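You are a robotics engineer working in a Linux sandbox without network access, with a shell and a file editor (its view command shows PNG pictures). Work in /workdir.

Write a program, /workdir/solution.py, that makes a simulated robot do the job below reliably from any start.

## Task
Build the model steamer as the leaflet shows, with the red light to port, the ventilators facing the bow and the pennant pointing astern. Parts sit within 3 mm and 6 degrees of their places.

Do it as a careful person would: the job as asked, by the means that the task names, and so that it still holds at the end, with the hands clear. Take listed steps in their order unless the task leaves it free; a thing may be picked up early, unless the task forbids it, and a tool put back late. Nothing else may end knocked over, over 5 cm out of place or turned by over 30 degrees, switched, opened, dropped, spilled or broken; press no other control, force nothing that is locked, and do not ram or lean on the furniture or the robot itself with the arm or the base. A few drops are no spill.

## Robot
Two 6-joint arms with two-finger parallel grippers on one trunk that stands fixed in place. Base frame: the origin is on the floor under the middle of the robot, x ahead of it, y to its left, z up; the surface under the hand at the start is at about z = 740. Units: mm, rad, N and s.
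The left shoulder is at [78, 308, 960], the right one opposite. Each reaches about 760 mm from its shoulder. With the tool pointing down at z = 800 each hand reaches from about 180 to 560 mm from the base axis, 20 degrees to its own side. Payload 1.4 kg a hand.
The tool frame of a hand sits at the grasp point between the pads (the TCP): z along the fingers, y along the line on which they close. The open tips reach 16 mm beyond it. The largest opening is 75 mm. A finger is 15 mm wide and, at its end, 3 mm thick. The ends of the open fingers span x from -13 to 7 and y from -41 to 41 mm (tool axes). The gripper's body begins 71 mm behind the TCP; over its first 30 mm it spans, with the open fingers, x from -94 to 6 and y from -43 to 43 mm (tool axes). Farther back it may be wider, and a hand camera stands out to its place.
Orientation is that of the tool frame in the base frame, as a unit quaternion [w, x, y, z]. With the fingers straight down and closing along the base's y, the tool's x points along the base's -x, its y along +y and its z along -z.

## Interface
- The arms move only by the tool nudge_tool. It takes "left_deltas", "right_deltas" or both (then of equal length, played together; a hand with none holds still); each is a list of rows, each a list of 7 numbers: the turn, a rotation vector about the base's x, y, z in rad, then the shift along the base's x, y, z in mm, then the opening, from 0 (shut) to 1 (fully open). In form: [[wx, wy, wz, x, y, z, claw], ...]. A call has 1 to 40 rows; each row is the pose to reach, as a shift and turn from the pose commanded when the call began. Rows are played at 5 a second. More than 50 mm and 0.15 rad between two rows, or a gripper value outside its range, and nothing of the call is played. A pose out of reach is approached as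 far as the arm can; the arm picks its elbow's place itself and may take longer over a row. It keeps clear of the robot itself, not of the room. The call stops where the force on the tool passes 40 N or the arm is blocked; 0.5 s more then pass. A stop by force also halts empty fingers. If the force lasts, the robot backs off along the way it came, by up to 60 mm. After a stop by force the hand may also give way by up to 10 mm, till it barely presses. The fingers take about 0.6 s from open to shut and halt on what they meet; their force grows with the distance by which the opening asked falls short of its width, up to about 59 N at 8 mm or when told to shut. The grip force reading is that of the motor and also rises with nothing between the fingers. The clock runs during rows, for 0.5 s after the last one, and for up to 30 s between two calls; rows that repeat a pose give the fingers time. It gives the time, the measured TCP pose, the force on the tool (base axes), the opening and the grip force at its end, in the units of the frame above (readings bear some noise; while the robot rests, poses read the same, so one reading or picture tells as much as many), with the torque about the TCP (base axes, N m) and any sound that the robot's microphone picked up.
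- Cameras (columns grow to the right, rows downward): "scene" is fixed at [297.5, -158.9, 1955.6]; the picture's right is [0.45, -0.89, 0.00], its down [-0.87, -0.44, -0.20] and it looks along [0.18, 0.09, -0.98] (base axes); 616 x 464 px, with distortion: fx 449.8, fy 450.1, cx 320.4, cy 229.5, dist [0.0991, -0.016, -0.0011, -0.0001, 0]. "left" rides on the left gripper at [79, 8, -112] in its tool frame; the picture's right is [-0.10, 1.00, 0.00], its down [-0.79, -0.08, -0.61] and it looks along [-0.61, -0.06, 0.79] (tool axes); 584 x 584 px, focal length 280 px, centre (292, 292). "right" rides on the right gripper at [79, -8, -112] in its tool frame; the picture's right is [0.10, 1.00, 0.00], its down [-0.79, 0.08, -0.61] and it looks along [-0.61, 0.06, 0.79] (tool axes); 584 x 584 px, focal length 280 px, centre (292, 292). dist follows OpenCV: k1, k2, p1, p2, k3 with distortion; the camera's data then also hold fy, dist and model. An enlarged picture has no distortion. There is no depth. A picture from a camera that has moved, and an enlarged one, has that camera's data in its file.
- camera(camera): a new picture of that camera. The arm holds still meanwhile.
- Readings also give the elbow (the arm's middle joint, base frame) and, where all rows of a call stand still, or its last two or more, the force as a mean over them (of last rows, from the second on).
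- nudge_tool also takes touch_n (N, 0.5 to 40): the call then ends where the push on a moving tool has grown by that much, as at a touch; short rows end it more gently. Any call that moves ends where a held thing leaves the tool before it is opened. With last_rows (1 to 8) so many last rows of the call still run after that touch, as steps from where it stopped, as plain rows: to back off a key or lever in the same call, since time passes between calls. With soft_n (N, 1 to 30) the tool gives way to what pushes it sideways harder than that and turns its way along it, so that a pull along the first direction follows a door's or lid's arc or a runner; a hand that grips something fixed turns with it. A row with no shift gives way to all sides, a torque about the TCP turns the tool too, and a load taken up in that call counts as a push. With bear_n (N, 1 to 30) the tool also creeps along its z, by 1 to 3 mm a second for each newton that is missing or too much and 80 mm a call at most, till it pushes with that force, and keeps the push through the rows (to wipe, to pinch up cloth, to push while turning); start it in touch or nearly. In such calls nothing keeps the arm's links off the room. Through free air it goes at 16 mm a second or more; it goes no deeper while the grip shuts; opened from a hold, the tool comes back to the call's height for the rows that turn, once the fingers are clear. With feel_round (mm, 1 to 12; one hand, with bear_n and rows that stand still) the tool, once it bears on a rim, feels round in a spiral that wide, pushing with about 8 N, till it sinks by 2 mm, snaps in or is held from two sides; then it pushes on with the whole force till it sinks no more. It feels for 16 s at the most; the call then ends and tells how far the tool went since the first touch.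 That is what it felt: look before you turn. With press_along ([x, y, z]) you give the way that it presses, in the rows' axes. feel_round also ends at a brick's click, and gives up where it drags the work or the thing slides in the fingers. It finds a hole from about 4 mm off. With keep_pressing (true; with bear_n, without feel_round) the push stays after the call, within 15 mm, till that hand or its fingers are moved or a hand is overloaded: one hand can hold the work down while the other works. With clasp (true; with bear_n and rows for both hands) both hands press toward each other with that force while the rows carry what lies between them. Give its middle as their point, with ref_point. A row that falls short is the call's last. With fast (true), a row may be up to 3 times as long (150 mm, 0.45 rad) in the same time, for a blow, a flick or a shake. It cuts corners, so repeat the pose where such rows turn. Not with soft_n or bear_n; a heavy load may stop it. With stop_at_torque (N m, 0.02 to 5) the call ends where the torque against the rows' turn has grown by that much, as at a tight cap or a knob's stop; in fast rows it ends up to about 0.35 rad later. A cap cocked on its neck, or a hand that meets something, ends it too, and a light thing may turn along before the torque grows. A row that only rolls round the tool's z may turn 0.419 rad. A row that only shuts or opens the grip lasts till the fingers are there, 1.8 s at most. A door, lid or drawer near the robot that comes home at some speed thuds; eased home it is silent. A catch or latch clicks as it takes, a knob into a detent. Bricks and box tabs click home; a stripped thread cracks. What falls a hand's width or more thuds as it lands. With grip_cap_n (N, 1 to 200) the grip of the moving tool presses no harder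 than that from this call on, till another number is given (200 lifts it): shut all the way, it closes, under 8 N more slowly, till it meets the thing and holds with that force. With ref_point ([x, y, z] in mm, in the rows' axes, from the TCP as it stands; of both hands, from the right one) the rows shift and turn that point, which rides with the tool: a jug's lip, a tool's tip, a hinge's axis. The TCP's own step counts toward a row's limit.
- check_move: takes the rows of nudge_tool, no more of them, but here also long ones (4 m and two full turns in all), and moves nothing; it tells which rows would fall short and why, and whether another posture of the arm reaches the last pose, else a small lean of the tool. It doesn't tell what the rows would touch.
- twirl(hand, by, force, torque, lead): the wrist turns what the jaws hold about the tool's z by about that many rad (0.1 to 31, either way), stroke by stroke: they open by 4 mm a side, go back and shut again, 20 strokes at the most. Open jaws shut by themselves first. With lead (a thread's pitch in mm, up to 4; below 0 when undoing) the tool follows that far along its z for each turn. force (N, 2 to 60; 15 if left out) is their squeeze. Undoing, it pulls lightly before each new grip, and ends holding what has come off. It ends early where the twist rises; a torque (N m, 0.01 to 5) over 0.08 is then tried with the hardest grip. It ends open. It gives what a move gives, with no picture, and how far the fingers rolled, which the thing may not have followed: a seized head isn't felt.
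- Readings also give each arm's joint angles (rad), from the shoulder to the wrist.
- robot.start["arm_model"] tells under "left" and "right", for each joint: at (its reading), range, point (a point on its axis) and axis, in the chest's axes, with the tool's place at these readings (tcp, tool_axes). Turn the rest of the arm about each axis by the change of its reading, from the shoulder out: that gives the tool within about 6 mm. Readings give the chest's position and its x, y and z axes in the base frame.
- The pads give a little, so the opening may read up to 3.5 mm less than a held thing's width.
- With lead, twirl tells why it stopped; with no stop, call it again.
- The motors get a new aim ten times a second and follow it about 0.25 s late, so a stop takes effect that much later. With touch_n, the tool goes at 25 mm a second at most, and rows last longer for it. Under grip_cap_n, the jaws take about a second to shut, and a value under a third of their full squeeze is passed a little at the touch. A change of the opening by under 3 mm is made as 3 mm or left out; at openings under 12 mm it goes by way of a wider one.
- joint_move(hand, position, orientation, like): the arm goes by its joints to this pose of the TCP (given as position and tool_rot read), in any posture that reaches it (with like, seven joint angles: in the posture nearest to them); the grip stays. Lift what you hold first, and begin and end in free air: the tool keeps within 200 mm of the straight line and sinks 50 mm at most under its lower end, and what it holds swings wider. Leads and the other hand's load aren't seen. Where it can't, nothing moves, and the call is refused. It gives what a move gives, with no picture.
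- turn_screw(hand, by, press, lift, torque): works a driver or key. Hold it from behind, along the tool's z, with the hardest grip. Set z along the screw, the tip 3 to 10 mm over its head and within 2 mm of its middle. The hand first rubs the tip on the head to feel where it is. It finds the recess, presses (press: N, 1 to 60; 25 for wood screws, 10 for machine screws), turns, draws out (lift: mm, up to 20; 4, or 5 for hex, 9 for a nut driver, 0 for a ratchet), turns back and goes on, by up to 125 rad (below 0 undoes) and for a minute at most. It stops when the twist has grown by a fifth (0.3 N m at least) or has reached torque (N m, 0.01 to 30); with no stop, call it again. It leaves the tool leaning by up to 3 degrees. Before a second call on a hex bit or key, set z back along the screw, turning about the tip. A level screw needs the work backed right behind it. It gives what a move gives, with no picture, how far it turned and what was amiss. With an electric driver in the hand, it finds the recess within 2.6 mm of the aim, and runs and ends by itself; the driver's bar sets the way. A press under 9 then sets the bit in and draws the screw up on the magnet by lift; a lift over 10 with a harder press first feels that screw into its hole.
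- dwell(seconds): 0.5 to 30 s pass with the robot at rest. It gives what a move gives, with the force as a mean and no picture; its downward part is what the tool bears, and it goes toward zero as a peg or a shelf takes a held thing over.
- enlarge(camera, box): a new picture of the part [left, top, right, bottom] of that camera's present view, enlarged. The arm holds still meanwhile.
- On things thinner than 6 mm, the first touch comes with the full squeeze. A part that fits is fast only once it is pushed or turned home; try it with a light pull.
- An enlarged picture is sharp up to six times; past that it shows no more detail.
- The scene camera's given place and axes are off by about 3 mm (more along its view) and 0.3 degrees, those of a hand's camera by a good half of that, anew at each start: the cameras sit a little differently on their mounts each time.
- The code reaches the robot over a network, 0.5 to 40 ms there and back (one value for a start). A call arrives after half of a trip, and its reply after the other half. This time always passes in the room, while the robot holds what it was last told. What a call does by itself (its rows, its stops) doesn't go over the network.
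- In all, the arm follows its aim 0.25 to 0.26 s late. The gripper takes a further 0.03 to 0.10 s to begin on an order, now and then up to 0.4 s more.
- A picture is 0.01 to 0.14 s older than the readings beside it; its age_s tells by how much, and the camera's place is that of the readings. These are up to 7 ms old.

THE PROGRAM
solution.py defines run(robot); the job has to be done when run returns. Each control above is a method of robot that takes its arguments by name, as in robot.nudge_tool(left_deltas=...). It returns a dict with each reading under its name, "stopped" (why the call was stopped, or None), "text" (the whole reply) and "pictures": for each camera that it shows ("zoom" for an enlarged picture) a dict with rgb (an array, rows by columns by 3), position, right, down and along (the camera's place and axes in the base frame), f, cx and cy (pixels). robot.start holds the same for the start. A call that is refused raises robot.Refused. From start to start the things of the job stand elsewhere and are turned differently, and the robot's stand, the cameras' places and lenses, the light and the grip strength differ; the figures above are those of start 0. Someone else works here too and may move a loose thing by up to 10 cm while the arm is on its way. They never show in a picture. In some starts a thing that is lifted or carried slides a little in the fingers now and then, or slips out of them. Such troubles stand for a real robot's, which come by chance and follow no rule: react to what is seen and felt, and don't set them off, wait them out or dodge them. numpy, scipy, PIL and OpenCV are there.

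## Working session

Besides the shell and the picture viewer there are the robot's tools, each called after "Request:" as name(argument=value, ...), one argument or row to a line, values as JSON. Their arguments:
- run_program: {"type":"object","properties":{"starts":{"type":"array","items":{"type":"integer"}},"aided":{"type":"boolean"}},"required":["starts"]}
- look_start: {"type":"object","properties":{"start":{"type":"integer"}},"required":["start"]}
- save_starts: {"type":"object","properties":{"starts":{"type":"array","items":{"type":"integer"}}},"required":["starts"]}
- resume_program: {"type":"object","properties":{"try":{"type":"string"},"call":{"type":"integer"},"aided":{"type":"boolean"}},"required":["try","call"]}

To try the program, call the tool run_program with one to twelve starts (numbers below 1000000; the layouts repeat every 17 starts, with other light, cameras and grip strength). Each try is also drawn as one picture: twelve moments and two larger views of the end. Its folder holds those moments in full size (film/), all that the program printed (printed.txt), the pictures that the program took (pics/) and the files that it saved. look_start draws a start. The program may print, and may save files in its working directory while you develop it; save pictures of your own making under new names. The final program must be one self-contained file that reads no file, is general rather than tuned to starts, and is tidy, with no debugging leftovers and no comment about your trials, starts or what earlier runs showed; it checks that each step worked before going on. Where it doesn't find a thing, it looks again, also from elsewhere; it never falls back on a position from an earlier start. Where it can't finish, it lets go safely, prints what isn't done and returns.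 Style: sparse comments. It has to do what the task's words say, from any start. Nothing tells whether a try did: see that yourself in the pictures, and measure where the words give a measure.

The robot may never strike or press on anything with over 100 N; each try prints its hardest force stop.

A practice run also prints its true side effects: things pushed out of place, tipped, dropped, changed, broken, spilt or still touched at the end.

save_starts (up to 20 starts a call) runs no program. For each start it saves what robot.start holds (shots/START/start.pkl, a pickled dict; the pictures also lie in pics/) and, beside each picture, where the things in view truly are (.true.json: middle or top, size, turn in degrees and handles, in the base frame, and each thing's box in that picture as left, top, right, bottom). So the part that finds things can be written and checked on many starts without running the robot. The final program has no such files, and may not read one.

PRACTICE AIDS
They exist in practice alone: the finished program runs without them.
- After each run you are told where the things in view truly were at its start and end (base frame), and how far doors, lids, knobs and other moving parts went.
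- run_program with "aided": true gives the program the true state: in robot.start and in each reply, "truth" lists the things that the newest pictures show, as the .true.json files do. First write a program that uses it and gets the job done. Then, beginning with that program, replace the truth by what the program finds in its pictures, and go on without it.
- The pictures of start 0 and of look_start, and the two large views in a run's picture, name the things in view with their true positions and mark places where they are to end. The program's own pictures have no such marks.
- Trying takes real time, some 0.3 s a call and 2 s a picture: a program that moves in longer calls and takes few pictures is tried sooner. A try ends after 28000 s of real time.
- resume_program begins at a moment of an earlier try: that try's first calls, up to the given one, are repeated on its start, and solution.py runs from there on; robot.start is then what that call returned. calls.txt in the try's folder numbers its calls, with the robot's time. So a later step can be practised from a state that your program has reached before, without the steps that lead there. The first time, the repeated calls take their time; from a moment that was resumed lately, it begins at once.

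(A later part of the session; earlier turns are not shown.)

```bash
cd /workdir && ls && wc -c src/*
```

```text
ba.py
bench
build.py
cal0.pkl
cal1.pkl
cal2.pkl
colours.pkl
ctl.py
dev.py
devold.py
dry.py
dry2.py
e1.py
e2.py
e3.py
e4.py
e5.py
e6.py
e7.py
e8.py
ed.py
fake.py
finger.pkl
fl.py
k0_old.py
lib0.py
lint.py
log.pkl
mkbench.py
mkviews.py
mont.py
nf.py
notes.txt
o1.txt
o2.txt
out.pkl
par.json
pics
pmodels.py
runs
shots
solution.py
src
src_ctx3
src_ctx4
src_ctx5
src_ctx6
src_ctx7
src_ctx8
src_ctx9
start0
t.py
t1.py
t10.py
t11.py
t12.py
t13.py
t14.py
t15.py
t16.py
t17.py
t18.py
t19.py
t2.py
t20.py
t21.py
t22.py
t23.py
t24.py
t25.py
t26.py
t27.py
t28.py
t29.py
t3.py
t30.py
t31.py
t31old.py
t32.py
t33.py
t34.py
t35.py
t36.py
t37.py
t38.py
t39.py
t4.py
t40.py
t41.py
t42.py
t43.py
t44.py
t45.py
t46.py
t47.py
t48.py
t49.py
t5.py
t50.py
t51.py
t52.py
t53.py
t54.py
t55.py
t56.py
t57.py
t58.py
t59.py
t6.py
t60.py
t61.py
t62.py
t63.py
t64.py
t65.py
t66.py
t67.py
t68.py
t69.py
t7.py
t70.py
t71.py
t72.py
t73.py
t74.py
t75.py
t76.py
t8.py
t9.py
truth.pkl
v
views
x1.py
x2.py
x3.py
x4.py
  2039 src/a_math.py
  5738 src/b_shape.py
 10778 src/c_kit.py
  9861 src/d_see.py
 14873 src/e_arm.py
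  9720 src/f_hand.py
  8706 src/g_site.py
  6572 src/h_find.py
 15518 src/i_search.py
 14197 src/j_plan.py
 20086 src/k_act.py
  9927 src/l_job.py
  4147 src/zdev.py
132162 total
```

```bash
cd /workdir && cat src/i_search.py
```

```text
# ---------------------------------------------------------------- searching for the parts


SHADES = [np.arange(-1.4, 1.9, 0.03), np.arange(-1.7, 0.9, 0.03), np.arange(2.3, 5.62, 0.08)]


def colour_likes():
    """For each colour, twelve times the log of how likely every shade is."""
    likes = [-0.5 * sum(((axis - m) / v).astype(np.float32) ** 2 for axis, m, v in zip(np.ix_(*SHADES), mean, vary)).ravel()
             - math.log(np.prod(vary)) for mean, vary in COLOURS.values()]
    return np.array([(12 * np.maximum(like, -2.5)).astype(np.int8) for like in likes])


class View:
    """A picture with the shade of each pixel, what is known to show there, and how well that explains the shade."""

    HIDDEN, ELSEWHERE, ON_TABLE, ON_MAT, ON_DECK, ON_PART = range(6)

    def __init__(self, site, pic):
        self.pic, self.likes = pic, site.likes
        self.scale = pic.f / norm(view_centre(site, pic) - pic.T[:3, 3])
        self.shows = np.ones(pic.size[::-1], np.uint8)
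        self.paint([apply(site.ship, box(*TABLE, -10, -10))], self.ON_TABLE)
        self.paint([apply(site.ship, box(*MAT, 0, 0))], self.ON_MAT)
        for shape in (site.belly, site.easel, site.ship_parts):
            self.paint([apply(site.ship, points) for points in shape.solids], self.ELSEWHERE)
        self.paint([apply(site.ship, mirrored([(0.98 * x, 0.94 * y, MAIN_DECK) for x, y in SHEER]))], self.ON_DECK)
        self.paint([apply(T, points) for shape, T, _ in pic.fingers() for points in shape.solids], self.HIDDEN)
        logs = np.log(pic.rgb + np.float32(6))
        feature = np.dstack([logs[..., 0] - logs[..., 1], logs[..., 2] - logs[..., 1], logs.mean(2)])
        casts = np.vstack([np.zeros((300, 3)), *[feature[::6, ::6][self.shows[::6, ::6] == where] - COLOURS[colour][0]
                                                 for where, colour in ((self.ON_TABLE, 'wood'), (self.ON_MAT, 'mat'))]])
        feature -= np.clip(np.median(casts[norm(casts[:, :2], axis=1) < 0.17], 0), -0.15, 0.15).astype(np.float32)
        bins = [np.round((feature[..., k] - axis[0]) / (axis[1] - axis[0])).astype(int) for k, axis in enumerate(SHADES)]
        self.shade = np.ravel_multi_index(bins, tuple(map(len, SHADES)), 'clip').astype(np.int32)
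        wood, shade, glare, mat = self.likes[-4:, self.shade]
        self.bare = np.max([wood, shade, mat, np.where(np.isin(self.shows, (self.ON_TABLE, self.ON_DECK)), glare - 12, 0)], 0).clip(6)
        self.explained = self.bare.copy()
        self.cover([(site.deck_fittings, site.ship)])

    def corners(self, points):
        """The outline of a convex solid in the picture."""
        depth = (points - self.pic.T[:3, 3]) @ self.pic.T[:3, 2] - 20
        cut = [(points[i] * depth[j] - points[j] * depth[i]) / (depth[j] - depth[i])
               for i in np.flatnonzero(depth <= 0) for j in np.flatnonzero(depth > 0)]
        points = np.vstack([points[depth > 0], *cut])
        return [cv2.convexHull(np.round(self.pic.project(points)[0]).astype(np.int32))] if len(points) > 2 else []

    def paint(self, solids, value):
        for corners in filter(None, map(self.corners, solids)):
            cv2.fillPoly(self.shows, corners, value)
            cv2.polylines(self.shows, corners, True, value, 3)

    def cover(self, bodies):
        """Takes in that these bodies show in the picture, each solid in front of those that begin lower."""
        solids = [(apply(T, points), colour) for shape, T in bodies for points, colour in zip(shape.solids, shape.colours)]
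        front = np.zeros(self.shows.shape, np.uint8)
        for points, colour in sorted(solids, key=lambda solid: solid[0][:, 2].min()):
            cv2.fillPoly(front, self.corners(points), int(colour) + 1)
        for colour in np.unique(front[front > 0]) - 1:
            near = cv2.dilate((front == colour + 1).astype(np.uint8), np.ones((int(2 * self.scale) * 2 + 3,) * 2)) > 0
            self.explained[near] = np.maximum(self.explained[near], self.likes[colour, self.shade[near]] + 6)
            self.shows[near & (self.shows != self.HIDDEN)] = self.ON_PART

    def odds(self, colours, at=np.s_[:, :]):
        """How much pixels speak for these colours, from -1 to 1."""
        return np.clip((self.likes[colours, self.shade[at]].astype(np.float32) - self.explained[at]) / 36, -1, 1)

    def match(self, shape, Ts, chosen, in_front=False):
        """For each pose: the pixels that speak for it less those against, the open pixels, and all its pixels."""
        pic = self.pic
        R = Ts[:, :3, :3].transpose(0, 2, 1)
        P = shape.skin[chosen] @ R + Ts[:, None, :3, 3]
        uv, depth = pic.project(P)
        facing = ((pic.T[:3, 3] - P) * (shape.skin_normal[chosen] @ R)).sum(2)
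        area = np.maximum(facing, 0) * pic.f ** 2 / np.maximum(depth, 30) ** 3
        u, v = np.clip(uv + 0.5, 0, pic.size - 1).astype(int).transpose(2, 0, 1)
        odds, shows = self.odds(shape.skin_colour[chosen], (v, u)), self.shows[v, u]
        seen = area * pic.inside(uv, 0) * (shows != self.HIDDEN) * np.where((shows == self.ON_PART) & (odds < 0.1), 1.0 if in_front else 0.25, 1)
        return (seen * odds).sum(1), seen.sum(1), area.sum(1)

    def seeds(self, kind):
        """Pixels around which the kind's colours gather, and how strongly."""
        shape = kind.shape
        shares = np.bincount(shape.skin_colour, 1.2 + shape.skin_normal[:, 2])
        shares = shares / shares.sum()
        blur = self.scale * np.sort(shape.high - shape.low)[1:].mean() / 3.5
        shrink = max(1, int(blur / 2.5))
        found = 0
        for colour in np.flatnonzero(shares > 0.04):
            dense = cv2.blur(np.maximum(self.odds(colour), 0) * (self.shows >= self.ON_TABLE), (shrink, shrink))
            near, far = (cv2.GaussianBlur(dense[::shrink, ::shrink], (0, 0), k * blur / shrink) for k in (1, 3))
            found = found + np.sqrt(shares[colour] * np.clip(near - 0.7 * far, 0, shares[colour]))
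        peaks = np.argwhere((found >= cv2.dilate(found, np.ones((9, 9)))) & (found > 0.22))
        return [(found[v, u], np.array([u, v]) * shrink) for v, u in peaks]


def best_views(views, shape, T, count):
    """The views that show most of a body, each from another place."""
    seen = [view.match(shape, T[None], slice(0, 200))[1:] for view in views]
    chosen = []
    for i in np.argsort([-part[0] ** 2 / max(whole[0], 1e-6) for part, whole in seen]):
        fresh = all(view.pic.f != views[i].pic.f or norm(view.pic.T - views[i].pic.T) > 5 for view in chosen)
        if fresh and len(chosen) < count and seen[i][0][0] > 0.4 * seen[i][1][0] > 0:
            chosen.append(views[i])
    return chosen


def laid(kind, Rs, places, ground):
    """Poses with these turns, the middle over these places, lowered onto the ground."""
    Ts = np.tile(np.eye(4), (len(Rs), 1, 1))
    Ts[:, :3, :3] = Rs
    Ts[:, :2, 3] = places - (Rs @ kind.shape.centre)[:, :2]
    P = kind.rim @ Rs.transpose(0, 2, 1) + Ts[:, None, :3, 3]
    Ts[:, 2, 3] = (ground.heights.ravel()[ground.cells(P)] - P[..., 2]).max(1)
    return Ts


def distinct(kind, Ts, scores, keep):
    """The indices of the best poses that differ from each other."""
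    best = []
    for i in np.argsort(-scores)[:150]:
        if len(best) < keep and not (best and kind.apart(Ts[i], Ts[best]).min() < 0.4 * kind.shape.radius):
            best.append(i)
    return best


def uneven(kind, T, ground):
    return np.ptp(ground.levels[2][ground.cells(apply(T, kind.rim))]) > 2


def guesses(site, views, kind, place, ray, ground):
    """For each way of lying, the poses near a line of sight in which the kind's colours match the views best."""
    shape, yaws = kind.shape, [rz(a * DEG) for a in range(0, 360, 15)]
    groups = [[R @ rest[:3, :3] for R in yaws[:1 if kind.round and abs(rest[2, 2]) > 0.99 else None]] for rest in kind.rests]
    x, y, z = apply(inv(site.ship), place)
    for distance, outward in ((x - MAT[0], 180), (MAT[1] - x, 0), (y - MAT[2], -90), (MAT[3] - y, 90)):
        if abs(distance) < shape.radius and z < 50:
            turn = site.ship[:3, :3] @ rz(outward * DEG)
            steepest = min(30 * DEG, 16 / shape.radius)
            groups += [[turn @ ry(k * steepest) @ turn.T @ R for R in groups[0]] for k in (0.5, 1)]
    views = best_views(views, shape, pose(place - shape.centre), 2)
    step, found, rng = 0.22 * shape.radius, [], np.random.default_rng(0)
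    grid = np.array(list(itertools.product((-2, -1, 0, 1, 2), repeat=2))) * step
    level_moves = np.array(list(itertools.product((-1, 0, 1), (-1, 0, 1), [0], [0], (-1, 0, 1))))
    groups = [(Rs, level_moves) for Rs in groups]
    if place[2] > MAT_TOP + 50 or site.surveys > 1 and uneven(kind, pose(place - shape.centre), ground):
        groups += [(Rotation.random(200, rng).as_matrix(), np.r_[np.zeros((1, 5)), rng.normal(0, (1, 1, 2, 2, 2), (70, 5))])]
    for Rs, moves in groups if views else []:
        height = apply(laid(kind, np.array(Rs[:1]), place[:2], ground)[0], shape.centre)[2]
        middle = place + ray * (height - place[2]) / ray[2]
        Rs, places = np.repeat(Rs, len(grid), 0), np.tile(middle[:2] + grid, (len(Rs), 1))
        for size, keep, samples in ((0.5, 6, 80), (0.3, 4, 250), (0.2, 3, 400), (0.1, 3, 400), (0, 2, 400)):
            Ts = laid(kind, Rs, places, ground)
            scores = sum(view.match(shape, Ts, slice(0, samples))[0] for view in views)
            best = distinct(kind, Ts, scores, keep)
            turns = Rotation.from_rotvec(moves[:, 2:] * size * 15 * DEG).as_matrix()
            Rs, places = (turns @ Rs[best, None]).reshape(-1, 3, 3), (places[best, None] + moves[:, :2] * size * step).reshape(-1, 2)
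        found += [(scores[i] + 1e9 * (not found), Ts[i]) for i in best]
    return [T for score, T in sorted(found, key=lambda guess: -guess[0])[:7] if score > 0]


def standing(site, views, name, near=None):
    """Poses of a part on the pegs or in the holes that take it; the thin flagstaff leans in a wide hole."""
    kind, found = site.kinds[name], []
    spins = [pose(R=rz(a * DEG)) for a in range(0, 360, 360 if kind.round else 180 if kind.pegs_apart else 15)]
    for socket, lead, owner in site.sockets(name):
        shown = best_views(views, kind.shape, socket, 2) if near is None or norm((socket[:3, 3] - near)[:2]) < 35 else []
        if shown:
            leans = [twist(np.r_[rz(a * DEG)[1] * lean * DEG, 0, 0, 0], UP * lead / 2) for a in range(0, 360, 20) for lean in (7, 14)]
            Ts = np.array([socket @ lean @ spin for lean in [np.eye(4), *leans * (name == 'flagstaff' != owner)] for spin in spins])
            scores = sum(view.match(kind.shape, Ts, slice(0, 400))[0] for view in shown)
            found += [Ts[i] for i in distinct(kind, Ts, scores, 3) if scores[i] > 0]
    return found


class Find:
    """A pose of a part, refined on the views, and how well they bear it out."""

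    def __init__(self, site, views, name, T):
        shape = site.kinds[name].shape
        self.name, self.score, self.sure, self.likely, self.T = name, -np.inf, False, False, T
        views, blockers = best_views(views, shape, T, 3), site.blockers()
        if not views:
            return
        middle = apply(T, shape.centre)
        self.T = align([view.pic for view in views], [(shape, T)], middle, spread((4, 4, 10), (4, 4, 1.5)), blockers,
                       np.clip(shape.radius / 5, 3.5, 9), most=150, finest=3 / views[0].scale).move @ T
        sums = []
        for view in views:
            fit = align([view.pic], [(shape, self.T)], middle, spread(0.3, 0.7), blockers, 0, most=150, finest=max(0.5, 2.5 / view.scale))
            eye, T = view.pic.T[:3, 3], fit.move @ self.T
            own = np.flatnonzero(unhidden(eye, apply(T, shape.skin[:400]), [(shape, T, 0.0)]))
            shown = own[unhidden(eye, apply(T, shape.skin[own]), blockers)]
            areas = np.r_[view.match(shape, T[None], shown, True)[:2]], view.match(shape, T[None], own)[2]
            sums.append([*np.r_[areas] * shape.patch * max(1, len(shape.skin) / 400), fit.count * fit.support, fit.count])
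        good, seen, whole, hits, count = np.array(sums).T
        self.colour, self.support = good.sum() / max(seen.sum(), 1), hits.sum() / max(count.sum(), 1)
        self.score = (good.sum() + 0.3 * seen.sum()) * self.support * (1 + 0.25 * self.T[2, 2])
        self.likely = self.colour > 0 and self.support > 0.3
        self.shown = (seen / np.maximum(whole, 1)).max()  #D
        self.sure = self.colour > 0.1 and self.support > 0.45 and (seen / np.maximum(whole, 1)).max() > 0.55


def places(views, kind, ground):
    """Where the kind's colours gather, first those places on which most views agree: the place and the line of sight."""
    seeds = [(strength * view.scale ** 0.15, k, view.pic.rays(uv)) for k, view in enumerate(views) for strength, uv in view.seeds(kind)]
    seeds = sorted(seeds, key=lambda seed: -seed[0])[:150]
    eyes = np.array([view.pic.T[:3, 3] for view in views])
    spots = np.array([ground.hit(eyes[k], ray, min(kind.shape.centre[2], 20)) for _, k, ray in seeds])
    votes = []
    for spot, (strength, k, _) in zip(spots, seeds):
        others = {tuple(eyes[j].round(-1)): s for s, j, ray in seeds[::-1] if norm(eyes[j] - eyes[k]) > 30
                  and norm(np.cross(unit(ray), spot - eyes[j])) < 0.5 * kind.shape.radius + 5}
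        votes.append(strength + 0.5 * sum(sorted(others.values())[-2:]))
    return [(spots[i], seeds[i][2]) for i in np.argsort(votes)[::-1]]


def candidates(site, views, name, ground, tried):
    """Finds of a part at its sockets, where it was, and at four more of the places that show its colours."""
    kind, most = site.kinds[name], len(tried) + 4
    starts = standing(site, views, name) + [part.T for part in site.former if part.name == name]
    for place, ray in places(views, kind, ground):
        if len(tried) < most and all(norm(place - other) > 0.7 * kind.shape.radius + 5 for other in tried):
            tried.append(place)
            starts += guesses(site, views, kind, place, ray, ground)
    return [Find(site, views, name, T) for T in starts]


def discover(site, views, names):
    """Finds parts of these names in the views, the most evident first, and adds them to the site; gives the doubtful finds."""
    names, tried, doubtful = list(names), {name: [] for name in names}, []
    ground = site.room(surveyed=True)
    for view in views:
        view.cover([(p.shape, p.T) for p in site.lying()])
    for wanted in (BIG, set(names), set(names)):
        finds = [find for name in sorted(set(names) & set(wanted)) for find in candidates(site, views, name, ground, tried[name])]
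        while any(find.sure for find in finds):
            best = max(finds, key=lambda find: (find.sure, find.score))
            part = Part(best.name, site.kinds[best.name], best.T)
            part.find = best  #D
            site.parts.append(part)
            names.remove(best.name)
            for view in views:
                view.cover([(part.shape, part.T)])
            finds = [find for find in finds if find is not best and find.name in names and find.likely]
            near = [norm(find.T[:3, 3] - part.T[:3, 3]) < 2 * part.shape.radius + 60 for find in finds]
            finds = [Find(site, views, find.name, find.T) if again else find for find, again in zip(finds, near)]
        doubtful += [find for find in finds if find.likely]
    return sorted([find for find in doubtful if find.name in names], key=lambda find: -find.score)
```

```bash
cd /workdir && cat src/l_job.py src/g_site.py
```

```text
# ---------------------------------------------------------------- the job


def scene_views(site):
    """Views of the fixed camera with both arms out of the way; the first call also finds the ship."""
    for arm in site.arms:
        site.park(arm)
    whole = Picture(site.robot.camera(camera='scene')['pictures']['scene'])
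    if site.ship is None:
        ship, camera, support = find_ship(site, [whole])
        note('ship', ship[:3, 3], round(yaw_of(ship) / DEG, 1), round(support, 2))  #D
        if support < 0.2:
            raise Trouble('the hull is not in sight')
        site.ship, site.scene = ship, camera @ inv(whole.T)
    whole.T, pics = site.scene @ whole.T, []
    for X in (-380, -20, 340):
        uv = whole.project(apply(site.ship, box(X - 200, X + 200, -300, 200, 0, 30)))[0]
        half = np.minimum(0.44 * (np.ptp(uv, axis=0) / whole.size).max(), 0.5) * whole.size
        centre = np.clip((uv.min(0) + uv.max(0)) / 2, half, whole.size - half)
        reply = site.robot.enlarge(camera='scene', box=[int(v) for v in (*(centre - half), *(centre + half))])
        pics.append(Picture(reply['pictures']['zoom']))
    fit = align(pics, [(shape, T) for shape, T in site.fixtures()], site.ship[:3, 3], spread(1, 8), [(site.belly, site.ship, 0.0)], 6)
    site.scene = inv(fit.move) @ site.scene if fit.support > 0.3 else site.scene
    for pic in pics:
        pic.T = site.scene @ pic.T
    return [View(site, pic) for pic in pics]


def hand_views(site, arm, place, distance, tilt, turn=0):
    """Views of a hand's camera over a place in the ship's axes."""
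    room = site.room()
    try:
        site.travel(arm, site.viewpoint(arm, apply(site.ship, place), distance, room, tilt, turn), room, OPEN)
    except (Trouble, site.robot.Refused):
        return []
    pics = [arm.shoot(), *[arm.enlarge(np.array([u, 0.25]) * arm.size, arm.size / 4) for u in (0.27, 0.73)]]
    if not arm.fingers_found:
        arm.fingers_found = find_fingers(site, arm, [pics[0], arm.zoom(arm.pose()[:3, 3], 52)])
        for pic in pics:
            arm.mount_picture(pic)
    orient(site, arm, pics)
    return [View(site, pic) for pic in pics]


def missing(site):
    names = [row[0] for row in LEAFLET]
    for part in site.parts:
        names.remove(part.name)
    return names


def survey(site):
    """Looks over the whole table, by turns from two sets of places, and finds the loose parts anew."""
    site.surveys += 1
    views = scene_views(site)
    spots = [((-110, -170, 0), 380, 0, 0), ((-380, -190, 0), 380, 0, 0), ((-370, 60, 0), 380, 15, 0), ((-60, 0, 85), 300, 45, 25)]
    if site.surveys % 2 == 0:
        spots = [((-60, -210, 0), 300, 15, -30), ((-270, -220, 0), 300, 10, 30), ((-460, -150, 0), 300, 10, -30),
                 ((-330, 90, 0), 320, 30, -30), ((-480, 70, 0), 320, 25, 20), ((-110, 30, 85), 300, 20, 0)]
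    for arm in site.arms:
        for (X, Y, Z), distance, tilt, turn in spots:
            views += hand_views(site, arm, (X * arm.side, Y, Z), distance, tilt, turn * arm.side)
        site.park(arm)
    site.former, site.mislaid = [part for part in site.parts if part.step is None], []
    site.parts = [part for part in site.parts if part.step is not None]
    doubtful = discover(site, views, missing(site))
    for part in site.former + [Part(find.name, site.kinds[find.name], find.T) for find in doubtful if site.surveys > 1]:
        taken = [p.middle() for p in site.parts] + site.struck.get(part.name, []) * (part not in site.former)
        if part.name in missing(site) and all(norm(part.middle() - place) > 15 for place in taken):
            site.parts.append(part)
            note('  kept', part.name, part in site.former, part.middle())  #D
    site.surveyed, site.former = True, []
    note('survey: missing', missing(site)); survey_truth(site)  #D


def look_around(site, name, place):
    """Looks for a missing part near a place, from several sides."""
    X, Y, Z = apply(inv(site.ship), place)
    arm, views, count = site.arms[0 if place[1] > 0 else 1], [], missing(site).count(name)
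    for arm, distance, tilt, turn in ((arm, 330, 10, 0), (arm, 280, 30, 35), (arm, 280, 30, -35), (arm.mate, 380, 30, 0)):
        if missing(site).count(name) >= max(count, 1):
            site.park(arm.mate)
            views += hand_views(site, arm, (X, Y, min(max(Z - 20, 0), 85)), distance, tilt, turn * arm.side)
            discover(site, views, [name])
    note('look_around: missing', missing(site))  #D


def search(site):
    """Looks for parts where they went missing, else everywhere."""
    if site.mislaid:
        look_around(site, *site.mislaid.pop())
    elif site.surveys < 8:
        survey(site)


def steady(site):
    """After a trouble: notes a part that has left the fingers, and lifts one that is still held."""
    for arm in site.arms:
        part = arm.held
        if part:
            part.T, part.refusals = arm.pose() @ arm.grip, part.refusals + 1
            with contextlib.suppress(Trouble, site.robot.Refused):
                arm.play([arm.aim] * 3, 0)
                arm.glide(shifted(arm.pose(), UP * (lead_of(site, part) + 10)))
            if arm.width < 2.5:
                site.strike_off(part)
                arm.held = None


def attempt(site, action, *arguments):
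    """Tells whether an action went through."""
    try:
        action(site, *arguments)
        return True
    except (Trouble, site.robot.Refused, ValueError) as trouble:
        note('TROUBLE', site.robot.n, trouble if not isinstance(trouble, ValueError) else traceback.format_exc())  #D
        steady(site)
        return False


def next_move(site, step):
    """The cheapest first move of a step, or one that clears the way for it."""
    parts = [part for part in site.parts if part.name == LEAFLET[step][0] and part.step is None]
    moves = [move for move in (plan(site, part, step) for part in parts) if move]
    if moves:
        return min(moves, key=lambda move: move.cost)
    for part in parts:
        others = [p for p in site.parts if p.step is None and p is not part]
        for other in sorted(others, key=lambda p: norm(p.middle() - part.middle()) - p.shape.radius)[:3]:
            move = norm(other.middle() - part.middle()) < other.shape.radius + 110 and plan_aside(site, other, part.middle())
            if move:
                return move
    return next(filter(None, (plan_aside(site, part, part.middle()) for part in parts)), None)


def next_move_in_hand(site, arm, step, move):
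    """The move for a held part: the one begun if it still does, else a new way to its seat, else one to set it down."""
    part = arm.held
    move = move and part.refusals < 2 and revised(site, move)
    if not move:
        site.failed[part.name].append(arm.grasp)
    wanted = step is not None and part.name == LEAFLET[step][0] and part.refusals < 2
    return move or wanted and plan(site, part, step) or plan_aside(site, part)


def carry_out(site, move, step):
    site.park(move.arm.mate, watching=True)
    note('STEP', step, 'n', site.robot.n, 'hold' if move.arm.held else 'pick', describe(site, move))  #D
    place(site, move) if move.arm.held else pick(site, move, step)


def done(site, step):
    return any(part.step == step for part in site.parts)


def do_step(site, step):
    """Tries until the step's part is seen on its seat."""
    name, move, unplanned = LEAFLET[step][0], None, 0
    site.stopovers[name], site.failed[name] = 0, []
    for _ in range(30):
        holder = next((arm for arm in site.arms if arm.held), None)
        loose = [part for part in site.parts if part.name == name and part.step is None]
        if done(site, step) or unplanned > 2:
            break
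        if not holder and not loose:
            attempt(site, search)
            continue
        move = next_move_in_hand(site, holder, step, move) if holder else next_move(site, step)
        if move is None:
            note('NO PLAN', name)  #D
            unplanned += 1
            for part in [] if holder else loose:
                site.strike_off(part)
        elif not attempt(site, carry_out, move, step) and not holder:
            site.failed[move.part.name].append(move.grasp)


def inspect(site, arm):
    """Looks over one half of the steamer; a part that is plainly off its seat counts as loose again."""
    room = site.room()
    site.park(arm.mate, watching=True)
    site.travel(arm, site.viewpoint(arm, apply(site.ship, (-70 * arm.side, 0, 130)), 260, room, 25), room, OPEN)
    for part in site.parts:
        mine = (site.ship[1, 3] - part.T[1, 3]) * arm.side < 0
        if mine and part.step is not None and all(row[1] != part.name and part.step for row in LEAFLET):
            T, fit, off = measure(site, arm, part, part.step)
            if fit.count > 30 and (fit.support < 0.25 or fit.support > 0.5 and off > 1.2):
                note('INSPECT: off', part.name)  #D
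                part.T, part.step = fit.move @ T, None


def build(site):
    """Takes the leaflet's stages in their order, and none before the last one is whole."""
    for stage in STAGES:
        for step in 2 * stage:
            do_step(site, step)
        if not all(done(site, step) for step in stage):
            return


def clear_hands(site):
    for arm in site.arms:
        for _ in range(6):
            move = arm.held and plan_aside(site, arm.held)
            if move:
                attempt(site, place, move)
        attempt(site, Site.park, arm)


def run(robot):
    site = Site(robot)
    if any(attempt(site, survey) for _ in range(3)):
        build(site)
        if not any(arm.held for arm in site.arms):
            for arm in site.arms:
                attempt(site, inspect, arm)
            build(site)
        clear_hands(site)
    undone = [row[0] for step, row in enumerate(LEAFLET) if not done(site, step)]
    print('Not in place: ' + ', '.join(undone) if undone else 'The steamer is built.')


# ---------------------------------------------------------------- what stands on the table, and moving among it


class Part:
    def __init__(self, name, kind, T):
        self.name, self.kind, self.shape, self.T = name, kind, kind.shape, T
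        self.step, self.refusals, self.changes = None, 0, 0

    def middle(self):
        return apply(self.T, self.shape.centre)


class Site:
    """The ship, the parts and the two arms."""

    def __init__(self, robot):
        self.robot, self.hand, self.kinds, self.likes = robot, Hand(), make_kinds(), colour_likes()
        self.slipway, self.belly, self.easel = Shape(slipway(), 1.2), Shape(belly(), 8), Shape(easel(), 20)
        self.unknown = Shape([(box(-600, 600, -300, 300, 0, 85), 'dark'), (box(200, 380, -270, -210, 0, 160), 'dark')], 50)
        self.ship_parts, self.deck_fittings = Shape(trim(), 8), Shape(slipway()[1:-3] + slipway()[-1:], 8)
        self.arms = [Arm(robot, hand, self.hand) for hand in ('left', 'right')]
        self.arms[0].mate, self.arms[1].mate = self.arms[::-1]
        self.ship, self.parts, self.former, self.surveyed = None, [], [], False
        self.scene, self.surveys, self.mislaid, self.struck, self.pinches = None, 0, [], {}, {}
        self.failed, self.stopovers = {name: [] for name in self.kinds}, dict.fromkeys(self.kinds, 0)
        watch(self)  #D

    def grasps(self, part):
        """The ways to pinch a part; those like ones that have failed cost more."""
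        if part.name not in self.pinches:
            self.pinches[part.name] = find_grasps(part.kind, self.hand)
        rough = rough_grasps(part.kind, self.hand, part.T) if part.T[2, 2] < 0.98 and part in self.lying() else []
        grasps = Grasps(self.pinches[part.name] + rough)
        for T in self.failed[part.name]:
            unlike = norm(grasps.T[:, None, :3, :3] - part.kind.same[:, :3, :3] @ T[:3, :3], axis=(2, 3)).min(1)
            grasps.cost += 3 * np.exp(-(unlike / 0.3) ** 2)
        return grasps

    def carrier(self, step):
        """The shape and the pose of what a step's part sits on."""
        name = LEAFLET[step][1]
        if name is None:
            return self.slipway, self.ship
        return next(((p.shape, p.T) for p in self.parts if p.name == name and p.step is not None), None)

    def seat(self, step):
        _, _, offset, turn, _ = LEAFLET[step]
        return self.carrier(step)[1] @ pose(offset, rz(turn * DEG))

    def sockets(self, name):
        """The pegs and holes that take a part: their poses, their depths and whose they are."""
        family = next((names for names in (RACK_HOLES, ('red light', 'green light')) if name in names), [name])
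        taken = [part.step for part in self.parts]
        found = [(self.seat(k), row[4], row[0]) for k, row in enumerate(LEAFLET) if row[0] in family and self.carrier(k) and k not in taken]
        found += [(self.ship @ pose(hole), 20, owner) for owner, hole in RACK_HOLES.items() if owner in family]
        return [(T, lead, owner) for T, lead, owner in found if owner != 'flagstaff' or name == owner]

    def strike_off(self, part):
        """Gives up a part's place; it has to be looked for."""
        self.parts = [p for p in self.parts if p is not part]
        self.mislaid.append((part.name, part.middle()))
        self.struck.setdefault(part.name, []).append(part.middle())

    def fixtures(self):
        return [(self.slipway, self.ship), *[(p.shape, p.T) for p in self.parts if p.step is not None]]

    def lying(self, but=None):
        held = [arm.held for arm in self.arms]
        return [p for p in self.parts if p is not but and p not in held]

    def room(self, but=None, surveyed=False, step=None):
        if self.ship is None:
            return Room([])
        fast = [self.slipway, self.easel] + [self.unknown] * (not (self.surveyed or surveyed))
        return Room([*[(shape, self.ship) for shape in fast], *[(p.shape, p.T) for p in self.lying(but)]],
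                    None if step is None else (but.shape, self.seat(step)))

    def blockers(self, but=(), fixtures=True):
        """All that may hide something from a camera."""
        bodies = [(p.shape, p.T, 0.5) for p in self.lying() if p not in but and (fixtures or p.step is None)]
        bodies += [(self.belly, self.ship, 0.0)] + [(self.slipway, self.ship, -0.3)] * fixtures
        return bodies + [(arm.held.shape, arm.pose() @ arm.grip, 1.0) for arm in self.arms if arm.held and arm.held not in but]

    def carried(self, arm, width):
        points = self.hand.points(width)
        if arm.held:
            points = np.vstack([points, apply(arm.grip, thinned(arm.held.shape.edge, 6.0))])
        return points

    def way(self, arm, goal, room, points):
        """The shortest way to joint angles that keeps the points clear of everything, and how much room it lacks."""
        def margins(qs):
            Ts = np.array([arm.pose(q) for q in qs])
            return Ts, np.c_[room.clearance(Ts, points), self.hand.from_trunk(Ts) / 4, room.above(arm.limb(qs)) / 4]

        def lack(qs):
            Ts, have = margins(qs)
            gone = norm(Ts[:, None, :3, 3] - ends[:, :3, 3], axis=2)
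            return (np.minimum((19, 0, 0), (at_ends - (1.6, 1, 1) + 0.2 * gone[..., None]).min(1)) - have).max(1)
        nodes = np.array([arm.q, goal])
        ends, at_ends = margins(nodes)
        rng = np.random.default_rng(0)
        eased = [shifted(T @ pose((0, 0, -back)), UP * rise) for T in ends for back in (0, 35, 80) for rise in (0, 35, 80, 150)]
        folds = np.array([(0, -7, 0, 0, 0, 0), (0, -18, 0, 0, 0, 0), (0, -24, 20, 0, 0, 0), (0, -40, 25, 0, 0, 0)]) * DEG
        strays = nodes[0] + rng.random((30, 1)) * (goal - arm.q) + rng.normal((0, -25, 0, 0, 0, 0), 18, (30, 6)) * DEG
        more = np.vstack([arm.solve(np.array(eased)), (nodes[:, None] + folds).reshape(-1, 6), strays])
        more = more[(leeway(more) > 0) & (norm(more[:, None] - nodes, axis=2).min(1) > DEG)]
        nodes = np.vstack([nodes, more[lack(more) < 8]])
        costs, lacks = norm(nodes[:, None] - nodes, axis=2) + 0.05, {}
        while True:
            before, path = dijkstra(costs, False, 1, True)[1], [0]
            while path[-1] != 1:
                path.append(before[path[-1]])
            legs = [(min(leg), max(leg)) for leg in zip(path, path[1:])]
            if all(leg in lacks for leg in legs):
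                return nodes[path[1:]], max(lacks[leg] for leg in legs)
            for i, j in set(legs) - set(lacks):
                lacks[i, j] = short = max(0, lack(np.array(arm.rows(nodes[[i, j]], 12.0))).max()) if len(lacks) < 400 else 99
                costs[i, j] = costs[j, i] = costs[i, j] + 0.1 * short + 0.03 * short ** 2

    def travel(self, arm, goal, room, opening=None):
        if np.isnan(goal).any():
            raise Trouble('out of reach')
        if not arm.in_step or np.abs(arm.q - arm.aim).max() > 3 * DEG:
            arm.jump(np.clip(arm.q, LOWEST, HIGHEST))
        via, lack = self.way(arm, goal, room, self.carried(arm, max(opening or 0, arm.width)))
        note('  travel lack', round(lack, 1), len(via)) if lack > 2 else 0  #D
        if lack > 14:
            raise Trouble('no free way')
        arm.follow(via, opening=opening)

    def park(self, arm, watching=False):
        """Takes an arm out of the way, to where it sees the ship from the side or to where it hides nothing from above."""
        q = np.array((38, 13, 88, 63, 66, 70) if watching else (65, 0, 90, 75, 0, 0)) * DEG
        q[[0, 4, 5]] *= arm.side
        if np.abs(arm.q - q).max() > 5 * DEG:
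            self.travel(arm, q, self.room(), None if arm.held else OPEN)

    def viewpoint(self, arm, target, distance, room, tilt=15, turn=0):
        """Joint angles that show the target from about that far, with the tool tilted and turned about so."""
        radial = math.atan2(*(target - arm.foot[:3, 3])[1::-1])
        sight = unit(np.array([-0.2, 0, 1]))
        options = np.array(list(itertools.product((0.7, 0.85, 1, 1.2, 1.4), range(-30, 61, 10), range(-80, 81, 20))))
        Ts = np.array([tool(target, radial + b * DEG, a * DEG) @ pose(-arm.mount[:3, 3] - sight * distance * k)
                       for k, a, b in options])
        qs = arm.solve(Ts)
        cost = 6 * np.abs(options[:, 0] - 1) + np.abs(options[:, 1] - tilt) / 15 + np.abs(options[:, 2] - turn) / 30
        good = np.flatnonzero((leeway(qs) > 3) & (np.hypot(*(Ts[:, :2, 3] - arm.foot[:2, 3]).T) > 150) & (Ts[:, 0, 3] > 190))
        good = good[room.clearance(Ts[good], self.carried(arm, OPEN)) > 19]
        if not len(good):
            raise Trouble('no place to look from')
        return qs[good[cost[good].argmin()]]
```

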